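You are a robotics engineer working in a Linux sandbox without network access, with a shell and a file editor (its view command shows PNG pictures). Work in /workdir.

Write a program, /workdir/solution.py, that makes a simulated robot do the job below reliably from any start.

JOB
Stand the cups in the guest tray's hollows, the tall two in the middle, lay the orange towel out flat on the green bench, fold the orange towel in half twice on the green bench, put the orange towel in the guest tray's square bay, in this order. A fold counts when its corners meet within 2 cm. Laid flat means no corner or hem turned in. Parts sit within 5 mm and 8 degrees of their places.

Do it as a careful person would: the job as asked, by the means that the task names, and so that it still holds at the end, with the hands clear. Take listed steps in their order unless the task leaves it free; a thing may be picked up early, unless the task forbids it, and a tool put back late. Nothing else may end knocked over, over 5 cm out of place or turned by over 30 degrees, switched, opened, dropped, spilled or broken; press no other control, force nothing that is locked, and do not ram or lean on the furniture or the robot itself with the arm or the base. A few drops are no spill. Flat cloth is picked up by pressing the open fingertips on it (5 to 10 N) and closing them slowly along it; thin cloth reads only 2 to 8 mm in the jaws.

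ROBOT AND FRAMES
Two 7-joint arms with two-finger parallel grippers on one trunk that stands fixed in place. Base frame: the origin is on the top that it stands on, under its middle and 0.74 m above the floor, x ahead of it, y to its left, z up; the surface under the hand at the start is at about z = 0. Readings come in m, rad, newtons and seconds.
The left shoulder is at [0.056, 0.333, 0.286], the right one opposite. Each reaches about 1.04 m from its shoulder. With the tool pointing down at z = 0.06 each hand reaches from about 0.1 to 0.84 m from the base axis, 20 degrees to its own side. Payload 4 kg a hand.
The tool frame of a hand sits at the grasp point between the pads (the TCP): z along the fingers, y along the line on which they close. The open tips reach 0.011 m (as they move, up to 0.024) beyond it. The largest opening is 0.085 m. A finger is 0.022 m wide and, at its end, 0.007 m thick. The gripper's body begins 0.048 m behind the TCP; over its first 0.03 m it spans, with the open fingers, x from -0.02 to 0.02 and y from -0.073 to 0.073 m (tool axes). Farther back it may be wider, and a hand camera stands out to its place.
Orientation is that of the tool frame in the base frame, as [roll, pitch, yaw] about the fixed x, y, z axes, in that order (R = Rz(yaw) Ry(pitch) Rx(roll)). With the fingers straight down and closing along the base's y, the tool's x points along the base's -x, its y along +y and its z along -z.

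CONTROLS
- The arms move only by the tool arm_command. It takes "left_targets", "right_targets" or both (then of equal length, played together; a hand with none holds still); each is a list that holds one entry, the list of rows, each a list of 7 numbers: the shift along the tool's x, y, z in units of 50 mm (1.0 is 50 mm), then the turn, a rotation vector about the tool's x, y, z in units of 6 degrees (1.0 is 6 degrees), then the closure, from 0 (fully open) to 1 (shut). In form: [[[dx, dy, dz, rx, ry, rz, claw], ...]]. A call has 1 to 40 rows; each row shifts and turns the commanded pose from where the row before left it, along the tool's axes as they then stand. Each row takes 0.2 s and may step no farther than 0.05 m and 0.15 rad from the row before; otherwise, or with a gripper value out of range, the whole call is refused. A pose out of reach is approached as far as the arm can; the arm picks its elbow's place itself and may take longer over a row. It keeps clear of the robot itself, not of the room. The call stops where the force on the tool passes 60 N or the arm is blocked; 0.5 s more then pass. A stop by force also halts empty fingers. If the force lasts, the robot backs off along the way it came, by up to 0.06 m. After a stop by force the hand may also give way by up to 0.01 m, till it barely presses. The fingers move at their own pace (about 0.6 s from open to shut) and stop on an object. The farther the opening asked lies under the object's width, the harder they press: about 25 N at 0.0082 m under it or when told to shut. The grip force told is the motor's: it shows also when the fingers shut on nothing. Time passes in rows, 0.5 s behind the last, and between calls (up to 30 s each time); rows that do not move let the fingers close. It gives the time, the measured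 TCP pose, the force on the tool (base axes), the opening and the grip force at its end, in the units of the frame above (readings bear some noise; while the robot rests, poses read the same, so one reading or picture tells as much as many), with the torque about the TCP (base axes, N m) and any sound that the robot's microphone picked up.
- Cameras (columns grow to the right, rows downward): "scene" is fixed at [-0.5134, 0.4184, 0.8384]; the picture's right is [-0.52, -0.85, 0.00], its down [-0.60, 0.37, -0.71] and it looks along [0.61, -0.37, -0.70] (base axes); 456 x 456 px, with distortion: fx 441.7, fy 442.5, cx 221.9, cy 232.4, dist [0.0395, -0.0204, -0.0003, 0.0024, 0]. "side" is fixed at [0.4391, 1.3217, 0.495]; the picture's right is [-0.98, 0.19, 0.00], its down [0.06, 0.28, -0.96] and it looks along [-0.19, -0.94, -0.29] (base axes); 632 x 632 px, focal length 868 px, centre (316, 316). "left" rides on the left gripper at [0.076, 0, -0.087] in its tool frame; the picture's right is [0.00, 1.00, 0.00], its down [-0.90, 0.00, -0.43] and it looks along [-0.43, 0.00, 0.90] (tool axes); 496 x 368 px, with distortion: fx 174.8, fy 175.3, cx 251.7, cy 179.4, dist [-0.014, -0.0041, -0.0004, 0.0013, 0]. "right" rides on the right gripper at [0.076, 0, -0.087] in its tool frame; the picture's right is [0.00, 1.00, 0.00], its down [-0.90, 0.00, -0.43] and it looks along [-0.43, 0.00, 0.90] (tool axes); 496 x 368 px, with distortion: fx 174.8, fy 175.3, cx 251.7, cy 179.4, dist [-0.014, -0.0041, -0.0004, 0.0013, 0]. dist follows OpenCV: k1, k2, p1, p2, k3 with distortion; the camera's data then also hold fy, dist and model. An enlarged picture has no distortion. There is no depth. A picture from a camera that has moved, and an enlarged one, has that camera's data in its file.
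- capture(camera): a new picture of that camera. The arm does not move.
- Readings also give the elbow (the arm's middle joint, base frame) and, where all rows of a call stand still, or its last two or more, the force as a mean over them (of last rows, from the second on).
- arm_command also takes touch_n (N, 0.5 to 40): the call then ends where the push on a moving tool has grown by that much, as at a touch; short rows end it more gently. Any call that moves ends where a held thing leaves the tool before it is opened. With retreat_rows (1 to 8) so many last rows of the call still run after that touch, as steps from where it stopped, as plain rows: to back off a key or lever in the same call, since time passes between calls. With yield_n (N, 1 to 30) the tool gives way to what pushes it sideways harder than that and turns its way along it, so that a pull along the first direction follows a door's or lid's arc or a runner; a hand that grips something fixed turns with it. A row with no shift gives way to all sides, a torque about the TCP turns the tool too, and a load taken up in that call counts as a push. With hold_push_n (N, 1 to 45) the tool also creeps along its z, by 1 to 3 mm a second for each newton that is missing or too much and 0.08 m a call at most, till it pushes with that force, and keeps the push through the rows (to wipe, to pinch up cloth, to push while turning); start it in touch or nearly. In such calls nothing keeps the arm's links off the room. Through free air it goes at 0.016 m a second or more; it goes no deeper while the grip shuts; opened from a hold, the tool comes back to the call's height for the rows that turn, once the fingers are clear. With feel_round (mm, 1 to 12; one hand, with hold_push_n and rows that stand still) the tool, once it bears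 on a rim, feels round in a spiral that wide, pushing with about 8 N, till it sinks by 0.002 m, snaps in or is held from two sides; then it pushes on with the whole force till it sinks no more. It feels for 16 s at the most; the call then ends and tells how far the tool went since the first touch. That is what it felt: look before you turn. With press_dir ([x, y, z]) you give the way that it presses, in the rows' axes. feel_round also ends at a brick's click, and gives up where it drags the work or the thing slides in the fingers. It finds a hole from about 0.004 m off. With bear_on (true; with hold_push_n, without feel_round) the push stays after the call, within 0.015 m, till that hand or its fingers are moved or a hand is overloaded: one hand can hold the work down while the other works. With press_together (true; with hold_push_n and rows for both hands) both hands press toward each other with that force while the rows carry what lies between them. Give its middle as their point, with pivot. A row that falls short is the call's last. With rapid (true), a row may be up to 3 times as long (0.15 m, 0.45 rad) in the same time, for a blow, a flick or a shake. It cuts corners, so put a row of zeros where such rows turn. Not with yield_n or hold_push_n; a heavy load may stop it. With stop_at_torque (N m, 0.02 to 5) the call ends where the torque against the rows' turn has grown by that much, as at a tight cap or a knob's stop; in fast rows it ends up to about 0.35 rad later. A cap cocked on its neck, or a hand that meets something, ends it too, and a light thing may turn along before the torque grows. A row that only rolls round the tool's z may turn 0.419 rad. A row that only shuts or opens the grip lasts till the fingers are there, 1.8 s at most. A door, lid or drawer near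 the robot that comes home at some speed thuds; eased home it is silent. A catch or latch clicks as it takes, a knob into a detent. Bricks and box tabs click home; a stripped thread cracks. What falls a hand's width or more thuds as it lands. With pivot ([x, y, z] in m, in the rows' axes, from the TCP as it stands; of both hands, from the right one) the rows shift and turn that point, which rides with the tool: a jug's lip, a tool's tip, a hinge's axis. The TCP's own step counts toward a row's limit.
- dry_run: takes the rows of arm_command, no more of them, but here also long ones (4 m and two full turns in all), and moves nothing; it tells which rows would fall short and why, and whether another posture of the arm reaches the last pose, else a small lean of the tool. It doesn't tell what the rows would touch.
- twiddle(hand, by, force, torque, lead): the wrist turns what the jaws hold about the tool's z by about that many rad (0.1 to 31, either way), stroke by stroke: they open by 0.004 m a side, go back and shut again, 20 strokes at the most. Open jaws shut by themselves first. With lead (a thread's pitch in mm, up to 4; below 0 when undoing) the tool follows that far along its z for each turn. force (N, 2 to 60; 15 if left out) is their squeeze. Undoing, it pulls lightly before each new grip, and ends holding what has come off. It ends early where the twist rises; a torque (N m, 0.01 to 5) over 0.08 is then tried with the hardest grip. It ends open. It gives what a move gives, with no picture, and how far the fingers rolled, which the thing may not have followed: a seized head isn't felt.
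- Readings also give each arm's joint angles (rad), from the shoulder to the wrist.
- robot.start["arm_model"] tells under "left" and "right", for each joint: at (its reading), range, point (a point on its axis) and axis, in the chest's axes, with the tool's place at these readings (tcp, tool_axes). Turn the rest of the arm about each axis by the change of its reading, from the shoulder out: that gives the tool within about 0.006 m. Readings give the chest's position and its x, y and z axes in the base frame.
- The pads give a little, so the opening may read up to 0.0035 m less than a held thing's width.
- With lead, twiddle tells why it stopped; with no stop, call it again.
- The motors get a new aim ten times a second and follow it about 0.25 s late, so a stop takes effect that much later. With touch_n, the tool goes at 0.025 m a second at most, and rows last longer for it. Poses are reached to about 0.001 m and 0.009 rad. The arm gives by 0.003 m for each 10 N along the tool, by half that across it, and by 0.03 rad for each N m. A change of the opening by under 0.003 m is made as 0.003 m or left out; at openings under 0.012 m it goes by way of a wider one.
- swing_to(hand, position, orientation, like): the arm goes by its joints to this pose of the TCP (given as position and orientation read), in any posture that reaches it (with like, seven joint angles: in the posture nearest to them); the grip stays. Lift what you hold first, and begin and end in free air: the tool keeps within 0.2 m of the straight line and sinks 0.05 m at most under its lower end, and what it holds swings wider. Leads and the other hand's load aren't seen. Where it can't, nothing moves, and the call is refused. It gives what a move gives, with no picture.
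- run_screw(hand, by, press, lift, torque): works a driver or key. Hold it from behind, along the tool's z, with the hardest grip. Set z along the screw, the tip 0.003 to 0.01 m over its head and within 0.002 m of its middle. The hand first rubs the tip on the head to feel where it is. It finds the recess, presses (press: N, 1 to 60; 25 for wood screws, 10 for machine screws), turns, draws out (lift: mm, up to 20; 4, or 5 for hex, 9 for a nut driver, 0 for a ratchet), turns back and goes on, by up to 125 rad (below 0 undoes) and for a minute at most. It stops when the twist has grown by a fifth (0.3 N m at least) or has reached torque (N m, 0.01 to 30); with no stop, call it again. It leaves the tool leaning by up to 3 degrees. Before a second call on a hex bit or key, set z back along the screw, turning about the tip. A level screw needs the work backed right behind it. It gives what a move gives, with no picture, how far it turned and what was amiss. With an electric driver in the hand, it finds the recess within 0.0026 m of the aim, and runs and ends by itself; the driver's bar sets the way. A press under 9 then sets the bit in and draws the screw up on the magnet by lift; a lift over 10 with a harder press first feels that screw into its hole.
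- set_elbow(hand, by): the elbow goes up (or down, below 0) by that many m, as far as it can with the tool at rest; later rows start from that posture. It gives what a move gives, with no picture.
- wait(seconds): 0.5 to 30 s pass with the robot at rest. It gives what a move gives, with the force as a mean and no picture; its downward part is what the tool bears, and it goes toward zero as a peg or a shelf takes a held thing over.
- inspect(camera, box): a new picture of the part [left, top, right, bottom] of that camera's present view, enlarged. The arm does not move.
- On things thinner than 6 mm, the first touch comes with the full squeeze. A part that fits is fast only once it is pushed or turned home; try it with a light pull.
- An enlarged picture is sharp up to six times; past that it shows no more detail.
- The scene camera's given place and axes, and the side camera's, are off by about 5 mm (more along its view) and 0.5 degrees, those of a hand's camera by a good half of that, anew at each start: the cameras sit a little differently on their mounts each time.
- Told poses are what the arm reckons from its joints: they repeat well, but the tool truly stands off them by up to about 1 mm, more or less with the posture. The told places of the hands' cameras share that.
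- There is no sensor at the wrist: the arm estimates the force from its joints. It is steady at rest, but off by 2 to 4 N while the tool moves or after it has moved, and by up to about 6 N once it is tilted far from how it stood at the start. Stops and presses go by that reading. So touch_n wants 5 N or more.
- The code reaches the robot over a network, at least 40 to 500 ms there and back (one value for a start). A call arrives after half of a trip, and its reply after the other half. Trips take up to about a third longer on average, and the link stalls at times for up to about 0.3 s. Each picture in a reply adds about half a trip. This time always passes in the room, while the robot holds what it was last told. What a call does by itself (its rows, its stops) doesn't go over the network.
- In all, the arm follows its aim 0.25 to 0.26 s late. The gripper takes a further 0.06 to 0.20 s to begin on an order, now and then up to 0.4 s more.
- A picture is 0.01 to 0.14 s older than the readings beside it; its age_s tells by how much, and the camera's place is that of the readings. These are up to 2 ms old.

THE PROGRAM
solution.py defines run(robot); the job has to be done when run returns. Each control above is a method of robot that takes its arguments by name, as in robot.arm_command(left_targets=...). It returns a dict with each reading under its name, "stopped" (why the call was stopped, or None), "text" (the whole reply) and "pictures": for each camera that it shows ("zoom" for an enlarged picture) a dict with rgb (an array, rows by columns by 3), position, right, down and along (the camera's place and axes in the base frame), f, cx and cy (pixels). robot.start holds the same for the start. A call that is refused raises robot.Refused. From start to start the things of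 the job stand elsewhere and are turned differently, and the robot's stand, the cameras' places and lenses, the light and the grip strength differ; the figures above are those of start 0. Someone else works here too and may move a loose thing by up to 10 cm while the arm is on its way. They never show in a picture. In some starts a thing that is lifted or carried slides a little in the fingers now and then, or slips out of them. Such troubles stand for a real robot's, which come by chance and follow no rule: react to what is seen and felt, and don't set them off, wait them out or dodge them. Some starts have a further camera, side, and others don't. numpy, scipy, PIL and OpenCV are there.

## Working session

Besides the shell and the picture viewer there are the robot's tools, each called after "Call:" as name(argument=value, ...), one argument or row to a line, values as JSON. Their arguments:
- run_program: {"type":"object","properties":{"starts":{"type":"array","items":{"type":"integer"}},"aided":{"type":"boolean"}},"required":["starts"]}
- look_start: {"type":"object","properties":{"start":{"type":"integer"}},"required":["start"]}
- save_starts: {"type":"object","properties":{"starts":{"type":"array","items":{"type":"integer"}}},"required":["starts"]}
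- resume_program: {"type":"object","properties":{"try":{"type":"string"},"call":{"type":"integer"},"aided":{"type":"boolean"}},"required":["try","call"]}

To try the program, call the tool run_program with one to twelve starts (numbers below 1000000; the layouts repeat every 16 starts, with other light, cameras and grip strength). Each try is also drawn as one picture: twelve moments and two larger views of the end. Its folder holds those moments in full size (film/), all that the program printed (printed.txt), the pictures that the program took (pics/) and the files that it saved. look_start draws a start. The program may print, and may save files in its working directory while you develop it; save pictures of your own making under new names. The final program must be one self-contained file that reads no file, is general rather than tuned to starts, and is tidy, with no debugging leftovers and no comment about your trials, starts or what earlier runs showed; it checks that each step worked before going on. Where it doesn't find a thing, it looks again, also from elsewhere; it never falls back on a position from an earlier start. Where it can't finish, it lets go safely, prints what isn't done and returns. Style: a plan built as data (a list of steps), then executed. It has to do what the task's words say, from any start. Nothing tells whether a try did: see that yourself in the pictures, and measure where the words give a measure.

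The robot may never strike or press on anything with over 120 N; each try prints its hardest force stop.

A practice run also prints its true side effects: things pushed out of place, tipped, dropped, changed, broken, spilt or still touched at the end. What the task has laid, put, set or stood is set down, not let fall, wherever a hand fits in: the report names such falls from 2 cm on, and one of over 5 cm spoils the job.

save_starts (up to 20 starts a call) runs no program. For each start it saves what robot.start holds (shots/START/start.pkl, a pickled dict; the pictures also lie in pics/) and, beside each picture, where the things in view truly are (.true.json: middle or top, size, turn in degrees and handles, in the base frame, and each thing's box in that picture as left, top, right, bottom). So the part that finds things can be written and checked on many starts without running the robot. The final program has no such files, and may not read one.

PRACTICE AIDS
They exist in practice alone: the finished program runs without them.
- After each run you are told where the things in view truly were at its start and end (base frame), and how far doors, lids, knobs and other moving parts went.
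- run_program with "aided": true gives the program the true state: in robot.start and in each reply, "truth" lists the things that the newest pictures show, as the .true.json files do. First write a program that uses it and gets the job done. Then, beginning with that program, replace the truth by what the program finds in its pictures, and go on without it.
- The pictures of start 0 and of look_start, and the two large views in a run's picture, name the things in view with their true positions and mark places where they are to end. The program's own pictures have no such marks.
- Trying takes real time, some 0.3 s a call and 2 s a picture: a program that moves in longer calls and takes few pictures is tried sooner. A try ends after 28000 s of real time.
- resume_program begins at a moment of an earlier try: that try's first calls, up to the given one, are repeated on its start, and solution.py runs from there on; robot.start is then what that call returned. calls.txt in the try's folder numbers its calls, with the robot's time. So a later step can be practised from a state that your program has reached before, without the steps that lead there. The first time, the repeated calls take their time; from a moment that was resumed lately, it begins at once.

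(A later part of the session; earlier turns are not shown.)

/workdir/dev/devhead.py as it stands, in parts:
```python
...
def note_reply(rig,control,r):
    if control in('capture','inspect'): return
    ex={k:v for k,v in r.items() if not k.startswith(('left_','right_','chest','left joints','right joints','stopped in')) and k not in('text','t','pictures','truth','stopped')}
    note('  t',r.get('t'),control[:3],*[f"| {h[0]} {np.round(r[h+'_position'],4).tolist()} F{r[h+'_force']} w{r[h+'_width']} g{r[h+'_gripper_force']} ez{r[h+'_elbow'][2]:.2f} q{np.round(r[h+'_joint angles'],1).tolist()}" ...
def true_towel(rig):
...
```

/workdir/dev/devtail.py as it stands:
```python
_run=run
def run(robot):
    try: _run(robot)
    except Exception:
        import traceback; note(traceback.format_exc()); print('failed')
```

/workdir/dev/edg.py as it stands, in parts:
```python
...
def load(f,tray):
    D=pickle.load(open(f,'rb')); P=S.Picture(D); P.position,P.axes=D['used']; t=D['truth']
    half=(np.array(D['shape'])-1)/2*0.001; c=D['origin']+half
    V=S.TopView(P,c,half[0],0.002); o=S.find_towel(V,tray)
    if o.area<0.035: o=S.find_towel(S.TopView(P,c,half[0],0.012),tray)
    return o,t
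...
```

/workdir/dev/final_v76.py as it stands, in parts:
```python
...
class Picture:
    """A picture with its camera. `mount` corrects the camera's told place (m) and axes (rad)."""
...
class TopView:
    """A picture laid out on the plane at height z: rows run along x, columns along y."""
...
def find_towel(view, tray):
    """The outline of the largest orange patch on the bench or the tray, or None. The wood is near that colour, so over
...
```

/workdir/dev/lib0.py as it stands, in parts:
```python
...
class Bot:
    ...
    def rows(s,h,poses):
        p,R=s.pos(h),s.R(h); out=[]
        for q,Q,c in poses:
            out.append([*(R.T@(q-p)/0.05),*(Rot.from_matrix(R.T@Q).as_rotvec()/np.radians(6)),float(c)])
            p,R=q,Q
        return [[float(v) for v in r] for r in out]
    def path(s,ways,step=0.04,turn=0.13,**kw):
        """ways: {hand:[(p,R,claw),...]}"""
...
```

Call:
run_program(
  starts=[304,305,306,307,308,309,310,311,312,313,314,315],
)

```text
start 304: the program ran to its end; ended at 549 s after 208 calls; force stops 0; side effects: none; picture: runs/076_start304/film.png
truly, at the start (base frame, m): low tasting cup middle [0.213, 0.237, 0.014], turned -147.0 degrees; tall aroma cup middle [0.025, 0.18, 0.025], turned -79.0 degrees; tall aroma cup middle [0.1, 0.132, 0.025], turned 3.0 degrees; low tasting cup middle [0.183, 0.085, 0.014], turned -44.0 degrees; orange towel middle [0.408, -0.195, 0.019], its own corners [[0.423, -0.109, 0.002], [0.378, -0.175, 0.001], [0.329, -0.248, 0.001], [0.531, -0.184, 0.01]], 24% lying open; green bench top [0.345, -0.195, 0.0], turned -90.0 degrees; guest tray's square bay top [0.452, 0.23, 0.006], turned -90.0 degrees; guest tray middle [0.42, 0.23, 0.009], turned -90.0 degrees;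 red tape gun middle [0.253, 0.552, 0.029], turned 5.0 degrees
truly, at the end (base frame, m): low tasting cup middle [0.326, 0.318, 0.024], turned -147.0 degrees; tall aroma cup middle [0.326, 0.203, 0.035], turned -50.0 degrees; tall aroma cup middle [0.327, 0.256, 0.035], turned 10.0 degrees; low tasting cup middle [0.325, 0.14, 0.024], turned -45.0 degrees; orange towel middle [0.451, 0.228, 0.01], its own corners [[0.515, 0.163, 0.018], [0.518, 0.17, 0.007], [0.522, 0.172, 0.008], [0.514, 0.159, 0.016]], 26% lying open; green bench top [0.345, -0.195, 0.0], turned -90.0 degrees; guest tray's square bay top [0.452, 0.23, 0.006], turned -90.0 degrees; guest tray middle [0.42, 0.23, 0.009], turned -90.0 degrees; folded teal t-shirt middle [0.33, -0.61, 0.031], turned -89.0 degrees; folded teal t-shirt middle [0.34, -0.606, 0.01], turned -91.0 degrees; teal t-shirt middle [0.629, -0.624, 0.032], its own corners (two of the hem, then the upper outer ends) [[0.611, -0.685, 0.007], [0.606, -0.625, 0.006], [0.609, -0.542, 0.006], [0.662, -0.693, 0.006]], the middle of its top edge [0.649, -0.57, 0.011], 22% lying open; bamboo basket middle [0.62, -0.63, 0.03], turned -90.0 degrees; red tape gun middle [0.253, 0.552, 0.029], turned 5.0 degrees
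truly, parts that move: brown carton right top flap turns from 90 (shut) to 0 (open) degrees: -0 at the start, -0 to -0 on the way, -0 at the end; brown carton back top flap turns from 90 (shut) to 0 (open) degrees: 0 at the start, 0 to 0 on the way, 0 at the end; brown carton right wall turns from 90 (shut) to 0 (open) degrees: 2 at the start, 2 to 2 on the way, 2 at the end; brown carton back wall turns from 90 (shut) to 0 (open) degrees: 178 at the start, 178 to 178 on the way, 178 at the end; brown carton right bottom flap turns from 90 (shut) to 0 (open) degrees: -0 at the start, -0 to -0 on the way, -0 at the end; brown carton back bottom flap turns from 90 (shut) to 0 (open) degrees: 0 at the start, 0 to 0 on the way, 0 at the end
done

start 305: the program ran to its end; ended at 432 s after 178 calls; force stops 0; side effects: none; picture: runs/076_start305/film.png
truly, at the start (base frame, m): low tasting cup middle [0.133, 0.248, 0.014], turned -149.0 degrees; tall aroma cup middle [0.181, -0.034, 0.025], turned 55.0 degrees; tall aroma cup middle [0.242, 0.065, 0.025], turned -85.0 degrees; low tasting cup middle [0.092, 0.129, 0.014], turned 173.0 degrees; orange towel middle [0.336, -0.192, 0.019], its own corners [[0.345, -0.106, 0.002], [0.309, -0.172, 0.001], [0.254, -0.239, 0.002], [0.456, -0.179, 0.016]], 23% lying open; green bench top [0.345, -0.195, 0.0], turned -90.0 degrees; guest tray's square bay top [0.452, 0.23, 0.006], turned -90.0 degrees; guest tray middle [0.42, 0.23, 0.009], turned -90.0 degrees; red tape gun middle [0.254, 0.552, 0.029], turned 5.0 degrees
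truly, at the end (base frame, m): low tasting cup middle [0.325, 0.318, 0.024], turned -148.0 degrees; tall aroma cup middle [0.326, 0.202, 0.035], turned 55.0 degrees; tall aroma cup middle [0.326, 0.256, 0.035], turned -86.0 degrees; low tasting cup middle [0.326, 0.14, 0.024], turned 173.0 degrees; orange towel middle [0.453, 0.228, 0.01], its own corners [[0.515, 0.163, 0.019], [0.518, 0.168, 0.007], [0.521, 0.165, 0.008], [0.516, 0.16, 0.011]], 26% lying open; green bench top [0.345, -0.195, 0.0], turned -90.0 degrees; guest tray's square bay top [0.452, 0.23, 0.006], turned -90.0 degrees; guest tray middle [0.42, 0.23, 0.009], turned -90.0 degrees; folded teal t-shirt middle [0.33, -0.61, 0.031], turned -89.0 degrees; folded teal t-shirt middle [0.34, -0.606, 0.01], turned -91.0 degrees; teal t-shirt middle [0.629, -0.624, 0.032], its own corners (two of the hem, then the upper outer ends) [[0.611, -0.685, 0.007], [0.605, -0.625, 0.006], [0.609, -0.542, 0.006], [0.662, -0.693, 0.006]], the middle of its top edge [0.649, -0.57, 0.011], 22% lying open; bamboo basket middle [0.62, -0.63, 0.03], turned -90.0 degrees; red tape gun middle [0.254, 0.552, 0.029], turned 5.0 degrees
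truly, parts that move: brown carton back top flap turns from 90 (shut) to 0 (open) degrees: 0 at the start, 0 to 0 on the way, 0 at the end; brown carton back wall turns from 90 (shut) to 0 (open) degrees: 178 at the start, 178 to 178 on the way, 178 at the end; brown carton back bottom flap turns from 90 (shut) to 0 (open) degrees: 0 at the start, 0 to 0 on the way, 0 at the end
done

start 306: the program ran to its end; ended at 474 s after 191 calls; force stops 0; side effects: none; picture: runs/076_start306/film.png
truly, at the start (base frame, m): low tasting cup middle [0.198, 0.125, 0.014], turned -149.0 degrees; tall aroma cup middle [0.091, 0.174, 0.025], turned 32.0 degrees; tall aroma cup middle [0.287, 0.072, 0.025], turned 93.0 degrees; low tasting cup middle [0.203, 0.282, 0.014], turned 76.0 degrees; orange towel middle [0.385, -0.156, 0.018], its own corners [[0.338, -0.055, 0.001], [0.353, -0.145, 0.001], [0.358, -0.294, 0.002], [0.469, -0.095, 0.021]], 23% lying open; green bench top [0.345, -0.195, 0.0], turned -90.0 degrees; guest tray's square bay top [0.452, 0.23, 0.006], turned -90.0 degrees; guest tray middle [0.42, 0.23, 0.009], turned -90.0 degrees; red tape gun middle [0.253, 0.552, 0.029], turned 5.0 degrees; leaflet middle [0.603, 0.775, 0.133], turned -90.0 degrees
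truly, at the end (base frame, m): low tasting cup middle [0.326, 0.143, 0.024], turned -149.0 degrees; tall aroma cup middle [0.326, 0.202, 0.035], turned 28.0 degrees; tall aroma cup middle [0.326, 0.257, 0.035], turned 94.0 degrees; low tasting cup middle [0.327, 0.317, 0.024], turned 76.0 degrees; orange towel middle [0.453, 0.228, 0.01], its own corners [[0.519, 0.171, 0.015], [0.517, 0.164, 0.007], [0.52, 0.164, 0.01], [0.515, 0.158, 0.01]], 26% lying open; green bench top [0.345, -0.195, 0.0], turned -90.0 degrees; guest tray's square bay top [0.452, 0.23, 0.006], turned -90.0 degrees; guest tray middle [0.42, 0.23, 0.009], turned -90.0 degrees; folded teal t-shirt middle [0.33, -0.61, 0.031], turned -89.0 degrees; folded teal t-shirt middle [0.34, -0.606, 0.01], turned -91.0 degrees; teal t-shirt middle [0.629, -0.624, 0.032], its own corners (two of the hem, then the upper outer ends) [[0.611, -0.685, 0.007], [0.606, -0.625, 0.006], [0.609, -0.542, 0.006], [0.662, -0.693, 0.006]], the middle of its top edge [0.649, -0.57, 0.011], 22% lying open; bamboo basket middle [0.62, -0.63, 0.03], turned -90.0 degrees; red tape gun middle [0.253, 0.552, 0.029], turned 5.0 degrees
done

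start 307: the program ran to its end; ended at 431 s after 181 calls; force stops 0; side effects: none; picture: runs/076_start307/film.png
truly, at the start (base frame, m): low tasting cup middle [0.157, 0.306, 0.014], turned 104.0 degrees; tall aroma cup middle [0.23, 0.166, 0.025], turned 24.0 degrees; tall aroma cup middle [0.235, 0.059, 0.025], turned -28.0 degrees; low tasting cup middle [0.072, 0.091, 0.014], turned -93.0 degrees; orange towel middle [0.428, -0.257, 0.017], its own corners [[0.43, -0.169, 0.003], [0.402, -0.239, 0.001], [0.343, -0.33, 0.004], [0.536, -0.221, 0.013]], 25% lying open; green bench top [0.345, -0.195, 0.0], turned -90.0 degrees; guest tray's square bay top [0.452, 0.23, 0.006], turned -90.0 degrees; guest tray middle [0.42, 0.23, 0.009], turned -90.0 degrees; red tape gun middle [0.253, 0.552, 0.029], turned 5.0 degrees
truly, at the end (base frame, m): low tasting cup middle [0.325, 0.319, 0.024], turned 103.0 degrees; tall aroma cup middle [0.325, 0.258, 0.035], turned 23.0 degrees; tall aroma cup middle [0.325, 0.203, 0.035], turned -28.0 degrees; low tasting cup middle [0.325, 0.143, 0.024], turned -93.0 degrees; orange towel middle [0.453, 0.233, 0.011], its own corners [[0.518, 0.16, 0.017], [0.516, 0.176, 0.007], [0.518, 0.174, 0.008], [0.518, 0.162, 0.01]], 26% lying open; green bench top [0.345, -0.195, 0.0], turned -90.0 degrees; guest tray's square bay top [0.452, 0.23, 0.006], turned -90.0 degrees; guest tray middle [0.42, 0.23, 0.009], turned -90.0 degrees; folded teal t-shirt middle [0.33, -0.61, 0.031], turned -89.0 degrees; folded teal t-shirt middle [0.34, -0.606, 0.01], turned -91.0 degrees; teal t-shirt middle [0.629, -0.624, 0.032], its own corners (two of the hem, then the upper outer ends) [[0.611, -0.685,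 0.007], [0.606, -0.625, 0.006], [0.609, -0.542, 0.006], [0.662, -0.693, 0.006]], the middle of its top edge [0.649, -0.57, 0.011], 22% lying open; bamboo basket middle [0.62, -0.63, 0.03], turned -90.0 degrees; red tape gun middle [0.253, 0.552, 0.029], turned 5.0 degrees
truly, parts that move: brown carton right wall turns from 90 (shut) to 0 (open) degrees: 2 at the start, 2 to 2 on the way, 2 at the end; brown carton right bottom flap turns from 90 (shut) to 0 (open) degrees: -0 at the start, -0 to -0 on the way, -0 at the end; brown carton right top flap turns from 90 (shut) to 0 (open) degrees: -0 at the start, -0 to -0 on the way, -0 at the end; brown carton back top flap turns from 90 (shut) to 0 (open) degrees: 0 at the start, 0 to 0 on the way, 0 at the end; brown carton back wall turns from 90 (shut) to 0 (open) degrees: 178 at the start, 178 to 178 on the way, 178 at the end; brown carton back bottom flap turns from 90 (shut) to 0 (open) degrees: 0 at the start, 0 to 0 on the way, 0 at the end
done

start 308: the program ran to its end; ended at 423 s after 184 calls; force stops 0; side effects: none; picture: runs/076_start308/film.png
truly, at the start (base frame, m): low tasting cup middle [0.155, 0.342, 0.014], turned 88.0 degrees; tall aroma cup middle [0.181, 0.006, 0.025], turned 109.0 degrees; tall aroma cup middle [0.198, 0.269, 0.025], turned -162.0 degrees; low tasting cup middle [0.084, 0.056, 0.014], turned 172.0 degrees; orange towel middle [0.407, -0.25, 0.018], its own corners [[0.402, -0.143, 0.001], [0.374, -0.229, 0.001], [0.336, -0.345, 0.019], [0.503, -0.209, 0.019]], 24% lying open; green bench top [0.345, -0.195, 0.0], turned -90.0 degrees; guest tray's square bay top [0.452, 0.23, 0.006], turned -90.0 degrees; guest tray middle [0.42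, 0.23, 0.009], turned -90.0 degrees; red tape gun middle [0.254, 0.552, 0.029], turned 5.0 degrees; leaflet middle [0.604, 0.775, 0.133], turned -90.0 degrees
truly, at the end (base frame, m): low tasting cup middle [0.327, 0.318, 0.024], turned 99.0 degrees; tall aroma cup middle [0.327, 0.202, 0.035], turned 109.0 degrees; tall aroma cup middle [0.326, 0.257, 0.035], turned -162.0 degrees; low tasting cup middle [0.327, 0.142, 0.024], turned 172.0 degrees; orange towel middle [0.453, 0.228, 0.01], its own corners [[0.516, 0.163, 0.021], [0.522, 0.171, 0.007], [0.525, 0.17, 0.008], [0.516, 0.159, 0.009]], 27% lying open; green bench top [0.345, -0.195, 0.0], turned -90.0 degrees; guest tray's square bay top [0.452, 0.23, 0.006], turned -90.0 degrees; guest tray middle [0.42, 0.23, 0.009], turned -90.0 degrees; folded teal t-shirt middle [0.33, -0.61, 0.031], turned -89.0 degrees; folded teal t-shirt middle [0.34, -0.606, 0.01], turned -91.0 degrees; teal t-shirt middle [0.629, -0.624, 0.032], its own corners (two of the hem, then the upper outer ends) [[0.611, -0.685, 0.007], [0.605, -0.625, 0.006], [0.609, -0.542, 0.006], [0.662, -0.693, 0.006]], the middle of its top edge [0.649, -0.57, 0.011], 22% lying open; bamboo basket middle [0.62, -0.63, 0.03], turned -90.0 degrees; red tape gun middle [0.254, 0.552, 0.029], turned 5.0 degrees
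done

start 309: the program ran to its end; ended at 453 s after 180 calls; force stops 0; side effects: none; picture: runs/076_start309/film.png
truly, at the start (base frame, m): low tasting cup middle [0.167, 0.231, 0.014], turned -67.0 degrees; tall aroma cup middle [0.241, 0.295, 0.025], turned -156.0 degrees; tall aroma cup middle [0.087, 0.063, 0.025], turned 104.0 degrees; low tasting cup middle [0.18, 0.015, 0.014], turned -177.0 degrees; orange towel middle [0.436, -0.2, 0.017], its own corners [[0.408, -0.12, 0.002], [0.406, -0.193, 0.001], [0.377, -0.263, 0.002], [0.547, -0.145, 0.017]], 24% lying open; green bench top [0.345, -0.195, 0.0], turned -90.0 degrees; guest tray's square bay top [0.452, 0.23, 0.006], turned -90.0 degrees; guest tray middle [0.42, 0.23, 0.009], turned -90.0 degrees; red tape gun middle [0.253, 0.552, 0.029], turned 5.0 degrees
truly, at the end (base frame, m): low tasting cup middle [0.326, 0.317, 0.024], turned -76.0 degrees; tall aroma cup middle [0.326, 0.257, 0.035], turned -157.0 degrees; tall aroma cup middle [0.326, 0.204, 0.035], turned 104.0 degrees; low tasting cup middle [0.326, 0.141, 0.024], turned -171.0 degrees; orange towel middle [0.451, 0.227, 0.01], its own corners [[0.516, 0.162, 0.02], [0.517, 0.169, 0.007], [0.521, 0.17, 0.008], [0.515, 0.162, 0.013]], 26% lying open; green bench top [0.345, -0.195, 0.0], turned -90.0 degrees; guest tray's square bay top [0.452, 0.23, 0.006], turned -90.0 degrees; guest tray middle [0.42, 0.23, 0.009], turned -90.0 degrees; folded teal t-shirt middle [0.33, -0.61, 0.031], turned -89.0 degrees; folded teal t-shirt middle [0.34, -0.606, 0.01], turned -91.0 degrees; teal t-shirt middle [0.629, -0.624, 0.032], its own corners (two of the hem, then the upper outer ends) [[0.611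, -0.685, 0.007], [0.606, -0.625, 0.006], [0.609, -0.542, 0.006], [0.662, -0.693, 0.006]], the middle of its top edge [0.649, -0.57, 0.011], 22% lying open; bamboo basket middle [0.62, -0.63, 0.03], turned -90.0 degrees; red tape gun middle [0.253, 0.552, 0.029], turned 5.0 degrees
truly, parts that move: brown carton right top flap turns from 90 (shut) to 0 (open) degrees: -0 at the start, -0 to -0 on the way, -0 at the end; brown carton back top flap turns from 90 (shut) to 0 (open) degrees: 0 at the start, 0 to 0 on the way, 0 at the end; brown carton right wall turns from 90 (shut) to 0 (open) degrees: 2 at the start, 2 to 2 on the way, 2 at the end; brown carton back wall turns from 90 (shut) to 0 (open) degrees: 178 at the start, 178 to 178 on the way, 178 at the end; brown carton right bottom flap turns from 90 (shut) to 0 (open) degrees: -0 at the start, -0 to -0 on the way, -0 at the end
done

start 310: the program ran to its end; ended at 396 s after 176 calls; force stops 0; side effects: none; picture: runs/076_start310/film.png
truly, at the start (base frame, m): low tasting cup middle [0.107, -0.014, 0.014], turned 161.0 degrees; tall aroma cup middle [0.185, 0.227, 0.025], turned 178.0 degrees; tall aroma cup middle [0.198, 0.13, 0.025], turned 159.0 degrees; low tasting cup middle [0.073, 0.232, 0.014], turned -43.0 degrees; orange towel middle [0.369, -0.172, 0.018], its own corners [[0.338, -0.09, 0.007], [0.342, -0.167, 0.001], [0.315, -0.268, 0.002], [0.453, -0.103, 0.011]], 24% lying open; green bench top [0.295, -0.195, 0.0], turned -90.0 degrees; guest tray's square bay top [0.402, 0.23, 0.006], turned -90.0 degrees; guest tray middle [0.37, 0.23, 0.009], turned -90.0 degrees
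truly, at the end (base frame, m): low tasting cup middle [0.277, 0.318, 0.024], turned 161.0 degrees; tall aroma cup middle [0.275, 0.258, 0.035], turned 168.0 degrees; tall aroma cup middle [0.276, 0.203, 0.035], turned 159.0 degrees; low tasting cup middle [0.277, 0.141, 0.024], turned -13.0 degrees; orange towel middle [0.403, 0.228, 0.01], its own corners [[0.467, 0.163, 0.017], [0.469, 0.17, 0.007], [0.471, 0.167, 0.008], [0.466, 0.16, 0.011]], 26% lying open; green bench top [0.295, -0.195, 0.0], turned -90.0 degrees; guest tray's square bay top [0.402, 0.23, 0.006], turned -90.0 degrees; guest tray middle [0.37, 0.23, 0.009], turned -90.0 degrees; folded teal t-shirt middle [0.28, -0.61, 0.031], turned -89.0 degrees; folded teal t-shirt middle [0.29, -0.606, 0.01], turned -91.0 degrees; teal t-shirt middle [0.579, -0.624, 0.032], its own corners (two of the hem, then the upper outer ends) [[0.561, -0.685, 0.007], [0.556, -0.625, 0.006], [0.559, -0.542, 0.006], [0.612, -0.693, 0.006]], the middle of its top edge [0.599, -0.57, 0.011], 22% lying open; bamboo basket middle [0.57, -0.63, 0.03], turned -90.0 degrees; red tape gun middle [0.203, 0.552, 0.029], turned 5.0 degrees
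truly, parts that move: brown carton right top flap turns from 90 (shut) to 0 (open) degrees: -0 at the start, -0 to -0 on the way, -0 at the end; brown carton back top flap turns from 90 (shut) to 0 (open) degrees: 0 at the start, 0 to 0 on the way, 0 at the end; brown carton right wall turns from 90 (shut) to 0 (open) degrees: 2 at the start, 2 to 2 on the way, 2 at the end; brown carton back wall turns from 90 (shut) to 0 (open) degrees: 178 at the start, 178 to 178 on the way, 178 at the end
done

start 311: the program ran to its end; ended at 469 s after 177 calls; force stops 0; side effects: none; picture: runs/076_start311/film.png
truly, at the start (base frame, m): low tasting cup middle [0.118, 0.148, 0.014], turned 64.0 degrees; tall aroma cup middle [0.139, 0.065, 0.025], turned -74.0 degrees; tall aroma cup middle [0.193, 0.358, 0.025], turned 88.0 degrees; low tasting cup middle [0.233, 0.195, 0.014], turned 130.0 degrees; orange towel middle [0.408, -0.29, 0.015], its own corners [[0.433, -0.204, 0.003], [0.386, -0.268, 0.001], [0.307, -0.343, 0.002], [0.514, -0.266, 0.001]], 25% lying open; green bench top [0.345, -0.195, 0.0], turned -90.0 degrees; guest tray's square bay top [0.452, 0.23, 0.006], turned -90.0 degrees; guest tray middle [0.42, 0.23, 0.009], turned -90.0 degrees
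truly, at the end (base frame, m): low tasting cup middle [0.326, 0.141, 0.024], turned 64.0 degrees; tall aroma cup middle [0.326, 0.202, 0.035], turned -46.0 degrees; tall aroma cup middle [0.326, 0.258, 0.035], turned 89.0 degrees; low tasting cup middle [0.326, 0.318, 0.024], turned 130.0 degrees; orange towel middle [0.451, 0.235, 0.011], its own corners [[0.52, 0.167, 0.015], [0.516, 0.182, 0.007], [0.521, 0.177, 0.009], [0.519, 0.167, 0.008]], 26% lying open; green bench top [0.345, -0.195, 0.0], turned -90.0 degrees; guest tray's square bay top [0.452, 0.23, 0.006], turned -90.0 degrees; guest tray middle [0.42, 0.23, 0.009], turned -90.0 degrees; folded teal t-shirt middle [0.33, -0.61, 0.031], turned -89.0 degrees; folded teal t-shirt middle [0.34, -0.606, 0.01], turned -91.0 degrees; teal t-shirt middle [0.629, -0.624, 0.032], its own corners (two of the hem, then the upper outer ends) [[0.611, -0.685, 0.007], [0.606, -0.625, 0.006], [0.609, -0.542, 0.006], [0.662, -0.693, 0.006]], the middle of its top edge [0.649, -0.57, 0.011], 22% lying open; bamboo basket middle [0.62, -0.63, 0.03], turned -90.0 degrees; red tape gun middle [0.253, 0.552, 0.029], turned 5.0 degrees
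truly, parts that move: brown carton right wall turns from 90 (shut) to 0 (open) degrees: 2 at the start, 2 to 2 on the way, 2 at the end; brown carton right bottom flap turns from 90 (shut) to 0 (open) degrees: -0 at the start, -0 to -0 on the way, -0 at the end; brown carton right top flap turns from 90 (shut) to 0 (open) degrees: -0 at the start, -0 to -0 on the way, -0 at the end; brown carton back top flap turns from 90 (shut) to 0 (open) degrees: 0 at the start, 0 to 0 on the way, 0 at the end; brown carton back wall turns from 90 (shut) to 0 (open) degrees: 178 at the start, 178 to 178 on the way, 178 at the end
stand the cups in the tray: the cup is no longer at its place
done

start 312: the program ran to its end; ended at 578 s after 218 calls; force stops 0; side effects: none; picture: runs/076_start312/film.png
truly, at the start (base frame, m): low tasting cup middle [0.143, 0.087, 0.014], turned -16.0 degrees; tall aroma cup middle [0.12, 0.219, 0.025], turned -80.0 degrees; tall aroma cup middle [0.179, -0.005, 0.025], turned 155.0 degrees; low tasting cup middle [0.161, 0.307, 0.014], turned 129.0 degrees; orange towel middle [0.356, -0.185, 0.018], its own corners [[0.305, -0.062, 0.001], [0.328, -0.16, 0.001], [0.296, -0.224, 0.001], [0.478, -0.173, 0.006]], 25% lying open; green bench top [0.345, -0.195, 0.0], turned -90.0 degrees; guest tray's square bay top [0.452, 0.23, 0.006], turned -90.0 degrees; guest tray middle [0.42, 0.23, 0.009], turned -90.0 degrees; red tape gun middle [0.254, 0.552, 0.029], turned 5.0 degrees
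truly, at the end (base frame, m): low tasting cup middle [0.327, 0.143, 0.024], turned -16.0 degrees; tall aroma cup middle [0.325, 0.258, 0.035], turned -80.0 degrees; tall aroma cup middle [0.326, 0.203, 0.035], turned 155.0 degrees; low tasting cup middle [0.326, 0.319, 0.024], turned 129.0 degrees; orange towel middle [0.453, 0.23, 0.01], its own corners [[0.522, 0.167, 0.017], [0.519, 0.172, 0.007], [0.523, 0.172, 0.009], [0.52, 0.163, 0.008]], 26% lying open; green bench top [0.345, -0.195, 0.0], turned -90.0 degrees; guest tray's square bay top [0.452, 0.23, 0.006], turned -90.0 degrees; guest tray middle [0.42, 0.23, 0.009], turned -90.0 degrees; folded teal t-shirt middle [0.33, -0.61, 0.031], turned -89.0 degrees; folded teal t-shirt middle [0.34, -0.606, 0.01], turned -91.0 degrees; teal t-shirt middle [0.629, -0.624, 0.032], its own corners (two of the hem, then the upper outer ends) [[0.611, -0.685, 0.007], [0.605, -0.625, 0.006], [0.609, -0.542, 0.006], [0.662, -0.693, 0.006]], the middle of its top edge [0.649, -0.57, 0.011], 22% lying open; bamboo basket middle [0.62, -0.63, 0.03], turned -90.0 degrees; red tape gun middle [0.254, 0.552, 0.029], turned 5.0 degrees
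truly, parts that move: brown carton right wall turns from 90 (shut) to 0 (open) degrees: 2 at the start, 2 to 2 on the way, 2 at the end; brown carton right bottom flap turns from 90 (shut) to 0 (open) degrees: -0 at the start, -0 to -0 on the way, -0 at the end; brown carton right top flap turns from 90 (shut) to 0 (open) degrees: -0 at the start, -0 to -0 on the way, -0 at the end; brown carton back top flap turns from 90 (shut) to 0 (open) degrees: 0 at the start, 0 to 0 on the way, 0 at the end; brown carton back wall turns from 90 (shut) to 0 (open) degrees: 178 at the start, 178 to 178 on the way, 178 at the end; brown carton back bottom flap turns from 90 (shut) to 0 (open) degrees: 0 at the start, 0 to 0 on the way, 0 at the end
done

start 313: the program ran to its end; ended at 430 s after 184 calls; force stops 0; side effects: none; picture: runs/076_start313/film.png
truly, at the start (base frame, m): low tasting cup middle [0.191, 0.261, 0.014], turned -74.0 degrees; tall aroma cup middle [0.0, 0.462, 0.025], turned 96.0 degrees; tall aroma cup middle [0.106, 0.231, 0.025], turned -10.0 degrees; low tasting cup middle [0.168, 0.39, 0.014], turned 50.0 degrees; orange towel middle [0.414, -0.021, 0.017], its own corners [[0.418, 0.065, 0.002], [0.388, -0.004, 0.001], [0.332, -0.101, 0.004], [0.522, 0.005, 0.018]], 23% lying open; green bench top [0.295, -0.045, 0.0], turned -90.0 degrees; guest tray's square bay top [0.402, 0.38, 0.006], turned -90.0 degrees; guest tray middle [0.37, 0.38, 0.009], turned -90.0 degrees; red tape gun middle [0.204, 0.702, 0.029], turned 5.0 degrees
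truly, at the end (base frame, m): low tasting cup middle [0.277, 0.291, 0.024], turned -74.0 degrees; tall aroma cup middle [0.275, 0.406, 0.035], turned 37.0 degrees; tall aroma cup middle [0.276, 0.351, 0.035], turned 110.0 degrees; low tasting cup middle [0.275, 0.468, 0.024], turned 49.0 degrees; orange towel middle [0.405, 0.381, 0.01], its own corners [[0.473, 0.315, 0.018], [0.466, 0.319, 0.007], [0.467, 0.319, 0.008], [0.472, 0.313, 0.011]], 26% lying open; green bench top [0.295, -0.045, 0.0], turned -90.0 degrees; guest tray's square bay top [0.402, 0.38, 0.006], turned -90.0 degrees; guest tray middle [0.37, 0.38, 0.009], turned -90.0 degrees; folded teal t-shirt middle [0.28, -0.46, 0.031], turned -89.0 degrees; folded teal t-shirt middle [0.29, -0.456, 0.01], turned -91.0 degrees; teal t-shirt middle [0.579, -0.474, 0.032], its own corners (two of the hem, then the upper outer ends) [[0.561, -0.535, 0.007], [0.555, -0.475, 0.006], [0.559, -0.392, 0.006], [0.612, -0.543, 0.006]], the middle of its top edge [0.599, -0.42, 0.011], 22% lying open; bamboo basket middle [0.57, -0.48, 0.03], turned -90.0 degrees; red tape gun middle [0.204, 0.702, 0.029], turned 5.0 degrees
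done

start 314: the program ran to its end; ended at 412 s after 172 calls; force stops 0; side effects: none; picture: runs/076_start314/film.png
truly, at the start (base frame, m): low tasting cup middle [0.239, 0.305, 0.014], turned 94.0 degrees; tall aroma cup middle [0.233, 0.245, 0.025], turned -179.0 degrees; tall aroma cup middle [0.215, 0.121, 0.025], turned -152.0 degrees; low tasting cup middle [0.048, 0.151, 0.014], turned 37.0 degrees; orange towel middle [0.375, -0.149, 0.015], its own corners [[0.401, -0.065, 0.002], [0.353, -0.127, 0.001], [0.272, -0.215, 0.001], [0.481, -0.138, 0.002]], 24% lying open; green bench top [0.345, -0.195, 0.0], turned -90.0 degrees; guest tray's square bay top [0.452, 0.23, 0.006], turned -90.0 degrees; guest tray middle [0.42, 0.23, 0.009], turned -90.0 degrees; red tape gun middle [0.253, 0.552, 0.029], turned 5.0 degrees
truly, at the end (base frame, m): low tasting cup middle [0.326, 0.318, 0.024], turned 94.0 degrees; tall aroma cup middle [0.325, 0.256, 0.035], turned 171.0 degrees; tall aroma cup middle [0.326, 0.203, 0.035], turned -152.0 degrees; low tasting cup middle [0.327, 0.14, 0.024], turned 37.0 degrees; orange towel middle [0.451, 0.23, 0.01], its own corners [[0.517, 0.167, 0.015], [0.518, 0.172, 0.007], [0.52, 0.169, 0.008], [0.519, 0.163, 0.011]], 26% lying open; green bench top [0.345, -0.195, 0.0], turned -90.0 degrees; guest tray's square bay top [0.452, 0.23, 0.006], turned -90.0 degrees; guest tray middle [0.42, 0.23, 0.009], turned -90.0 degrees; folded teal t-shirt middle [0.33, -0.61, 0.031], turned -89.0 degrees; folded teal t-shirt middle [0.34, -0.606, 0.01], turned -91.0 degrees; teal t-shirt middle [0.629, -0.624, 0.032], its own corners (two of the hem, then the upper outer ends) [[0.611,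 -0.685, 0.007], [0.606, -0.625, 0.006], [0.609, -0.542, 0.006], [0.662, -0.693, 0.006]], the middle of its top edge [0.649, -0.57, 0.011], 22% lying open; bamboo basket middle [0.62, -0.63, 0.03], turned -90.0 degrees; red tape gun middle [0.253, 0.552, 0.029], turned 5.0 degrees
truly, parts that move: brown carton right top flap turns from 90 (shut) to 0 (open) degrees: -0 at the start, -0 to -0 on the way, -0 at the end; brown carton back top flap turns from 90 (shut) to 0 (open) degrees: 0 at the start, 0 to 0 on the way, 0 at the end; brown carton right wall turns from 90 (shut) to 0 (open) degrees: 2 at the start, 2 to 2 on the way, 2 at the end; brown carton back wall turns from 90 (shut) to 0 (open) degrees: 178 at the start, 178 to 178 on the way, 178 at the end; brown carton right bottom flap turns from 90 (shut) to 0 (open) degrees: -0 at the start, -0 to -0 on the way, -0 at the end; brown carton back bottom flap turns from 90 (shut) to 0 (open) degrees: 0 at the start, 0 to 0 on the way, 0 at the end
done

start 315: the program ran to its end; ended at 473 s after 186 calls; force stops 0; side effects: none; picture: runs/076_start315/film.png
truly, at the start (base frame, m): low tasting cup middle [0.223, 0.268, 0.014], turned 44.0 degrees; tall aroma cup middle [0.183, 0.14, 0.025], turned 34.0 degrees; tall aroma cup middle [0.124, 0.246, 0.025], turned -144.0 degrees; low tasting cup middle [0.176, 0.352, 0.014], turned 161.0 degrees; orange towel middle [0.395, -0.206, 0.016], its own corners [[0.389, -0.121, 0.002], [0.363, -0.194, 0.001], [0.32, -0.302, 0.004], [0.495, -0.159, 0.002]], 25% lying open; green bench top [0.345, -0.145, 0.0], turned -90.0 degrees; guest tray's square bay top [0.452, 0.28, 0.006], turned -90.0 degrees; red tape gun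 middle [0.254, 0.602, 0.029], turned 5.0 degrees; leaflet middle [0.604, 0.825, 0.133], turned -90.0 degrees; guest tray middle [0.42, 0.28, 0.009], turned -90.0 degrees
truly, at the end (base frame, m): low tasting cup middle [0.326, 0.191, 0.024], turned 45.0 degrees; tall aroma cup middle [0.326, 0.307, 0.035], turned 34.0 degrees; tall aroma cup middle [0.326, 0.252, 0.035], turned 8.0 degrees; low tasting cup middle [0.326, 0.367, 0.024], turned 160.0 degrees; orange towel middle [0.453, 0.281, 0.01], its own corners [[0.517, 0.213, 0.014], [0.517, 0.224, 0.007], [0.517, 0.223, 0.008], [0.518, 0.211, 0.008]], 26% lying open; green bench top [0.345, -0.145, 0.0], turned -90.0 degrees; guest tray's square bay top [0.452, 0.28, 0.006], turned -90.0 degrees; guest tray middle [0.42, 0.28, 0.009], turned -90.0 degrees; folded teal t-shirt middle [0.33, -0.56, 0.031], turned -89.0 degrees; folded teal t-shirt middle [0.34, -0.556, 0.01], turned -91.0 degrees; teal t-shirt middle [0.629, -0.574, 0.032], its own corners (two of the hem, then the upper outer ends) [[0.611, -0.635, 0.007], [0.605, -0.575, 0.006], [0.609, -0.492, 0.006], [0.662, -0.643, 0.006]], the middle of its top edge [0.649, -0.52, 0.011], 22% lying open; bamboo basket middle [0.62, -0.58, 0.03], turned -90.0 degrees; red tape gun middle [0.254, 0.602, 0.029], turned 5.0 degrees
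stand the cups in the tray: the cup is no longer at its place
done
```

```bash
cd /workdir; cat > dev/m76.py <<'E'
import numpy as np
D={304:([0.451,0.228],[0.452,0.23],[[0.515, 0.163, 0.018], [0.518, 0.17, 0.007], [0.522, 0.172, 0.008], [0.514, 0.159, 0.016]],[[0.326,0.318],[0.326,0.203],[0.327,0.256],[0.325,0.14]]),
305:([0.453,0.228],[0.452,0.23],[[0.515, 0.163, 0.019], [0.518, 0.168, 0.007], [0.521, 0.165, 0.008], [0.516, 0.16, 0.011]],[[0.325,0.318],[0.326,0.202],[0.326,0.256],[0.326,0.14]]),
306:([0.453,0.228],[0.452,0.23],[[0.519, 0.171, 0.015], [0.517, 0.164, 0.007], [0.52, 0.164, 0.01], [0.515, 0.158, 0.01]],[[0.326,0.143],[0.326,0.202],[0.326,0.257],[0.327,0.317]]),
307:([0.453,0.233],[0.452,0.23],[[0.518, 0.16, 0.017], [0.516, 0.176, 0.007], [0.518, 0.174, 0.008], [0.518, 0.162, 0.01]],[[0.325,0.319],[0.325,0.258],[0.325,0.203],[0.325,0.143]]),
308:([0.453,0.228],[0.452,0.23],[[0.516, 0.163, 0.021], [0.522, 0.171, 0.007], [0.525, 0.17, 0.008], [0.516, 0.159, 0.009]],[[0.327,0.318],[0.327,0.202],[0.326,0.257],[0.327,0.142]]),
309:([0.451,0.227],[0.452,0.23],[[0.516, 0.162, 0.02], [0.517, 0.169, 0.007], [0.521, 0.17, 0.008], [0.515, 0.162, 0.013]],[[0.326,0.317],[0.326,0.257],[0.326,0.204],[0.326,0.141]]),
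310:([0.403,0.228],[0.402,0.23],[[0.467, 0.163, 0.017], [0.469, 0.17, 0.007], [0.471, 0.167, 0.008], [0.466, 0.16, 0.011]],[[0.277,0.318],[0.275,0.258],[0.276,0.203],[0.277,0.141]]),
311:([0.451,0.235],[0.452,0.23],[[0.52, 0.167, 0.015], [0.516, 0.182, 0.007], [0.521, 0.177, 0.009], [0.519, 0.167, 0.008]],[[0.326,0.141],[0.326,0.202],[0.326,0.258],[0.326,0.318]]),
312:([0.453,0.23],[0.452,0.23],[[0.522, 0.167, 0.017], [0.519, 0.172, 0.007], [0.523, 0.172, 0.009], [0.52, 0.163, 0.008]],[[0.327,0.143],[0.325,0.258],[0.326,0.203],[0.326,0.319]]),
313:([0.405,0.381],[0.402,0.38],[[0.473, 0.315, 0.018], [0.466, 0.319, 0.007], [0.467, 0.319, 0.008], [0.472, 0.313, 0.011]],[[0.277,0.291],[0.275,0.406],[0.276,0.351],[0.275,0.468]]),
314:([0.451,0.23],[0.452,0.23],[[0.517, 0.167, 0.015], [0.518, 0.172, 0.007], [0.52, 0.169, 0.008], [0.519, 0.163, 0.011]],[[0.326,0.318],[0.325,0.256],[0.326,0.203],[0.327,0.14]]),
315:([0.453,0.281],[0.452,0.28],[[0.517, 0.213, 0.014], [0.517, 0.224, 0.007], [0.517, 0.223, 0.008], [0.518, 0.211, 0.008]],[[0.326,0.191],[0.326,0.307],[0.326,0.252],[0.326,0.367]])}
for k,(m,b,c,cups) in D.items():
    c=np.array(c); b=np.array(b); H=b+np.array([[-0.126,y] for y in(-0.088,-0.027,0.027,0.088)])
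    print(k,'gap %.1f'%(1e3*np.linalg.norm(c[:,None]-c,axis=-1).max()),'off %.1f'%(1e3*np.linalg.norm(np.array(m)-b)),'cups %.1f'%(1e3*np.linalg.norm(np.array(cups)[:,None]-H,axis=-1).min(1).max()))
E
python3 dev/m76.py; ls runs/076_start311 runs/076_start311/film
```

```text
304 gap 17.2 off 2.2 cups 2.2
305 gap 13.3 off 2.2 cups 2.0
306 gap 14.5 off 2.2 cups 1.4
307 gap 19.0 off 3.2 cups 1.4
308 gap 17.3 off 2.2 cups 1.4
309 gap 15.3 off 3.2 cups 1.0
310 gap 12.4 off 2.2 cups 1.4
311 gap 17.5 off 5.1 cups 1.0
312 gap 11.6 off 1.0 cups 1.4
313 gap 13.6 off 3.2 cups 2.0
314 gap 9.9 off 1.0 cups 2.2
315 gap 13.1 off 1.4 cups 1.0
runs/076_start311:
calls.txt
film
film.png
pics
printed.txt
solution.py

runs/076_start311/film:
00_0s.png
01_27s.png
02_58s.png
03_82s.png
04_104s.png
05_142s.png
06_170s.png
07_224s.png
08_265s.png
09_330s.png
10_393s.png
11_469s.png
```

View /workdir/runs/076_start311/film.png

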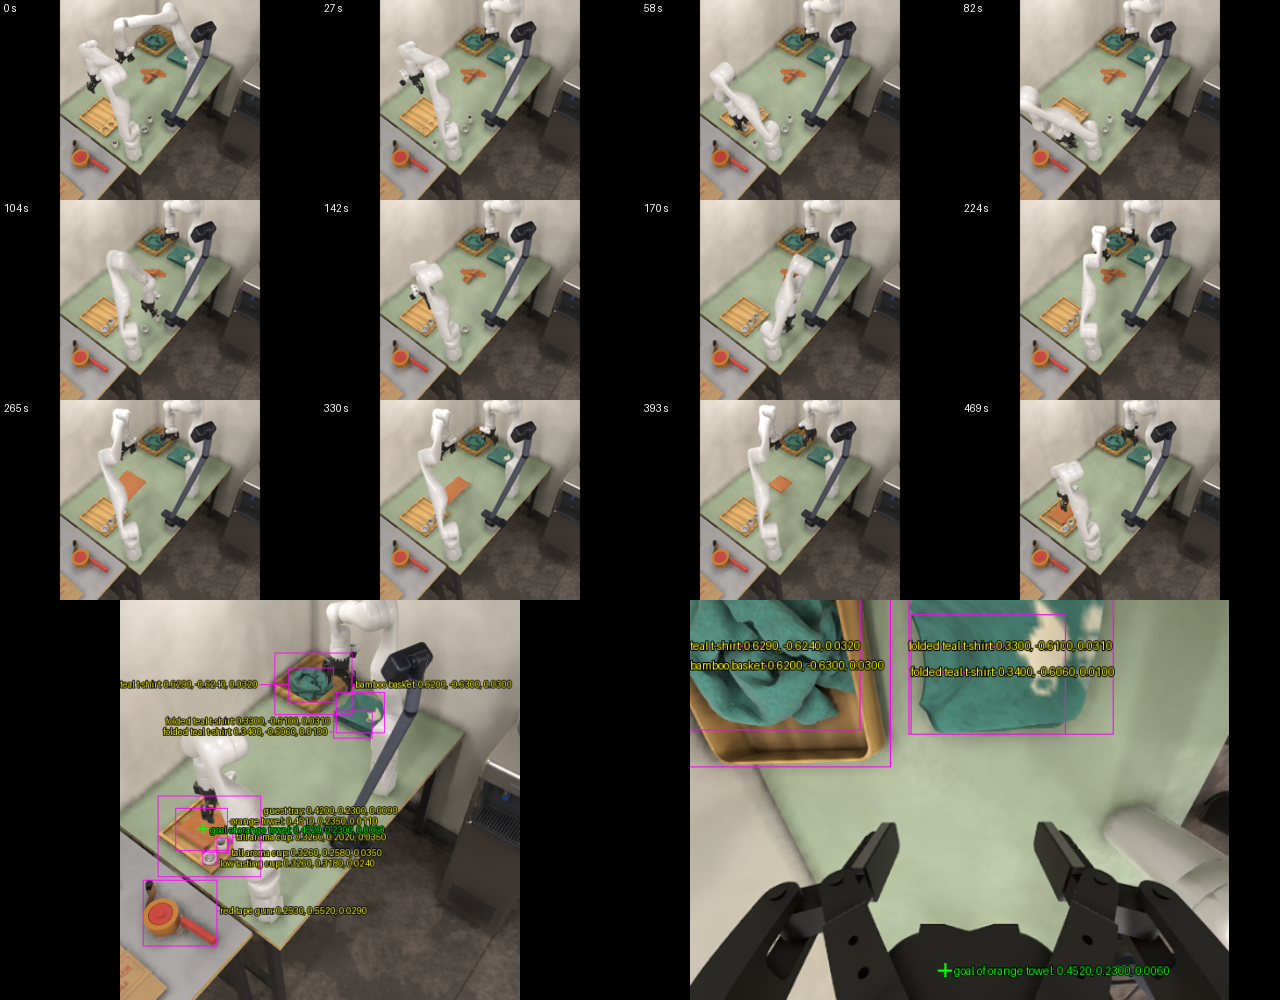

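```bash
cd /workdir; cat > dev/seq.py <<'E'
import sys,glob,json,numpy as np,cv2
sys.path.insert(0,'/workdir')
import importlib.util
sp=importlib.util.spec_from_file_location('S','/workdir/dev/final_v76.py'); S=importlib.util.module_from_spec(sp); sp.loader.exec_module(S)
run=sys.argv[1]; rows={'flat':[], 'f1':[], 'bay':[]}
class T:
    def covers(s,p,m): return np.zeros(np.shape(p)[:-1],bool)
for d in sorted(glob.glob(f'/workdir/runs/{run}_*')):
    seq=[]
    for f in sorted(glob.glob(d+'/pics/*_zoom.json')):
        j=json.load(open(f)); pos=np.array(j['position'])
        if pos[2]<0.38 or pos[1]>0.15: continue
        j['rgb']=cv2.imread(f[:-4]+'png')[...,::-1]
        v=S.TopView(S.Picture(j),np.array([0.42,pos[1]-0.03]),0.26,0.002)
        t=S.find_towel(v,T())
        if t: seq.append((t.area,v,t,f.split('/')[-1][:3]))
    print(d[-3:],[(n,round(a,4)) for a,_,_,n in seq])
    k=max(i for i,s in enumerate(seq) if s[0]>0.068)
    def crop(s,h,px):
        v=S.TopView(s[1].picture,s[2].centre,h,0.002,2*h/px); im=np.uint8(np.clip(v.rgb,0,255))[:px,:px][::-1,::-1,::-1].copy()
        cv2.putText(im,d[-3:],(3,14),0,0.5,(255,255,255),1); return im
    rows['flat'].append(crop(seq[k],0.16,330)); rows['f1'].append(crop([s for s in seq[k:] if s[0]>0.033][-1],0.16,330))
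for n in ('flat','f1'):
    r=rows[n]+[np.zeros_like(rows[n][0])]*(-len(rows[n])%4)
    cv2.imwrite(f'/workdir/tmp/{n}.png',np.vstack([np.hstack(r[i:i+4]) for i in range(0,len(r),4)]))
E
python3 dev/seq.py 076; grep -h "^BAY" runs/07[12]*/log.txt | tr '\n' ';'; grep -n "BAY" dev/devhead.py dev/devtail.py | head
```

```text
304 [('102', np.float64(0.0188)), ('104', np.float64(0.0186)), ('114', np.float64(0.0211)), ('129', np.float64(0.062)), ('143', np.float64(0.0747)), ('155', np.float64(0.0382)), ('186', np.float64(0.0199)), ('200', np.float64(0.02)), ('214', np.float64(0.02))]
305 [('098', np.float64(0.0181)), ('100', np.float64(0.0178)), ('116', np.float64(0.0622)), ('129', np.float64(0.076)), ('141', np.float64(0.0386)), ('172', np.float64(0.0202))]
306 [('098', np.float64(0.0172)), ('100', np.float64(0.0172)), ('116', np.float64(0.0546)), ('131', np.float64(0.0742)), ('143', np.float64(0.0387)), ('173', np.float64(0.0201)), ('188', np.float64(0.0201))]
307 [('102', np.float64(0.0187)), ('104', np.float64(0.0186)), ('119', np.float64(0.0566)), ('132', np.float64(0.0729)), ('144', np.float64(0.0373)), ('174', np.float64(0.0199))]
308 [('096', np.float64(0.0187)), ('098', np.float64(0.0186)), ('114', np.float64(0.0599)), ('127', np.float64(0.0741)), ('140', np.float64(0.0377)), ('171', np.float64(0.0198)), ('186', np.float64(0.0199))]
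309 [('101', np.float64(0.0185)), ('103', np.float64(0.0184)), ('113', np.float64(0.0207)), ('128', np.float64(0.0577)), ('141', np.float64(0.0749)), ('152', np.float64(0.038)), ('182', np.float64(0.0198))]
310 [('096', np.float64(0.0176)), ('098', np.float64(0.0176)), ('113', np.float64(0.0567)), ('126', np.float64(0.0743)), ('138', np.float64(0.0382)), ('170', np.float64(0.02))]
311 [('106', np.float64(0.0201)), ('108', np.float64(0.0199)), ('123', np.float64(0.0566)), ('137', np.float64(0.0765)), ('149', np.float64(0.0391)), ('179', np.float64(0.0207))]
312 [('098', np.float64(0.0195)), ('101', np.float64(0.0194)), ('116', np.float64(0.0554)), ('126', np.float64(0.0544)), ('140', np.float64(0.0685)), ('154', np.float64(0.0725)), ('167', np.float64(0.0754)), ('178', np.float64(0.0385)), ('209', np.float64(0.0204)), ('223', np.float64(0.0203))]
313 [('103', np.float64(0.017)), ('105', np.float64(0.0168)), ('120', np.float64(0.0594)), ('133', np.float64(0.0749)), ('145', np.float64(0.0384)), ('177', np.float64(0.0205))]
314 [('099', np.float64(0.0181)), ('101', np.float64(0.018)), ('117', np.float64(0.0566)), ('130', np.float64(0.0738)), ('142', np.float64(0.038)), ('172', np.float64(0.0199))]
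315 [('107', np.float64(0.0185)), ('110', np.float64(0.0184)), ('124', np.float64(0.0529)), ('138', np.float64(0.0733)), ('150', np.float64(0.0376)), ('180', np.float64(0.0199))]
BAY [-2, 2] [0, -1] 5;BAY [0, 0] [1, -3] 1;BAY [1, -3] [2, -6] 0;BAY [-2, 0] [0, 0] 1;BAY [-1, 3] [1, 1] 1;BAY [-3, 0] [-2, -1] 1;BAY [4, -12] [4, -13] 6;BAY [1, 0] [1, -1] 1;BAY [4, -15] [4, -17] -3;BAY [5, -25] [6, -28] -6;BAY [6, -32] [6, -35] -8;BAY [-2, 2] [-1, 0] 2;BAY [1, -7] [-2, -5] -4;BAY [0, -2] [-3, 0] -1;BAY [1, -1] [-2, 0] 0;BAY [-1, -8] [-4, -6] 2;BAY [1, 0] [-3, 1] 1;BAY [-4, 1] [-2, -2] 0;BAY [-2, 0] [1, -3] 0;BAY [-3, 3] [-1, 0] 2;BAY [-1, 0] [1, -2] 0;BAY [-2, 4] [0, 2] 2;BAY [0, 1] [2, -1] 0;BAY [-3, 5] [-1, 3] 2;BAY [-1, 1] [1, -1] 0;BAY [-1, 9] [-1, 5] 2;BAY [1, 0] [1, -4] 1;BAY [-4, 2] [-1, 0] 1;BAY [-2, 1] [1, -1] 0;BAY [3, -7] [2, -7] 6;BAY [0, 1] [0, 0] 1;BAY [-1, 1] [-2, 0] 1;BAY [-2, 2] [-2, 1] 1;BAY [-3, 4] [-4, 3] 1;BAY [9, 6] [5, 5] -1;BAY [0, 1] [-3, 0] -1;BAY [-1, -3] [-1, -3] 4;BAY [-1, -1] [0, -2] 0;BAY [-2, -4] [0, -3] 0;BAY [-2, -6] [0, -5] 0;BAY [-1, -2] [1, -1] -2;BAY [6, 11] [6, 7] 7;BAY [0, 1] [0, -3] -1;BAY [-1, 2] [0, -1] -1;BAY [-1, 2] [-1, -1] 0;BAY [-1, 1] [0, -3] 0;BAY [5, 2] [1, 1] -5;BAY [1, 1] [-2, -1] -2;BAY [1, 4] [4, 2] 4;BAY [1, 0] [3, -2] 0;BAY [-1, -1] [1, -3] 3;BAY [-2, -1] [0, -4] 2;BAY [-3, -1] [-5, 3] -7;BAY [0, 0] [-3, 4] -1;BAY [-3, -3] [-5, 0] -3;BAY [0, 0] [-3, 3] 0;BAY [-1, 7] [2, 7] 0;BAY [0, 0] [3, 1] -1;BAY [1, 0] [4, 1] -1;dev/devhead.py:40:    if tag=='bay': note('BAY',np.round(1000*(o.quad.mean(0)-job.tray.bay)).astype(int),t and np.round(1000*(np.array(t['centre'][:2])-job.tray.bay)).astype(int),round(np.degrees(wrap(bearing(o.quad[0]-o.quad[1]+o.quad[3]-o.quad[2]),np.pi/2))))
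```

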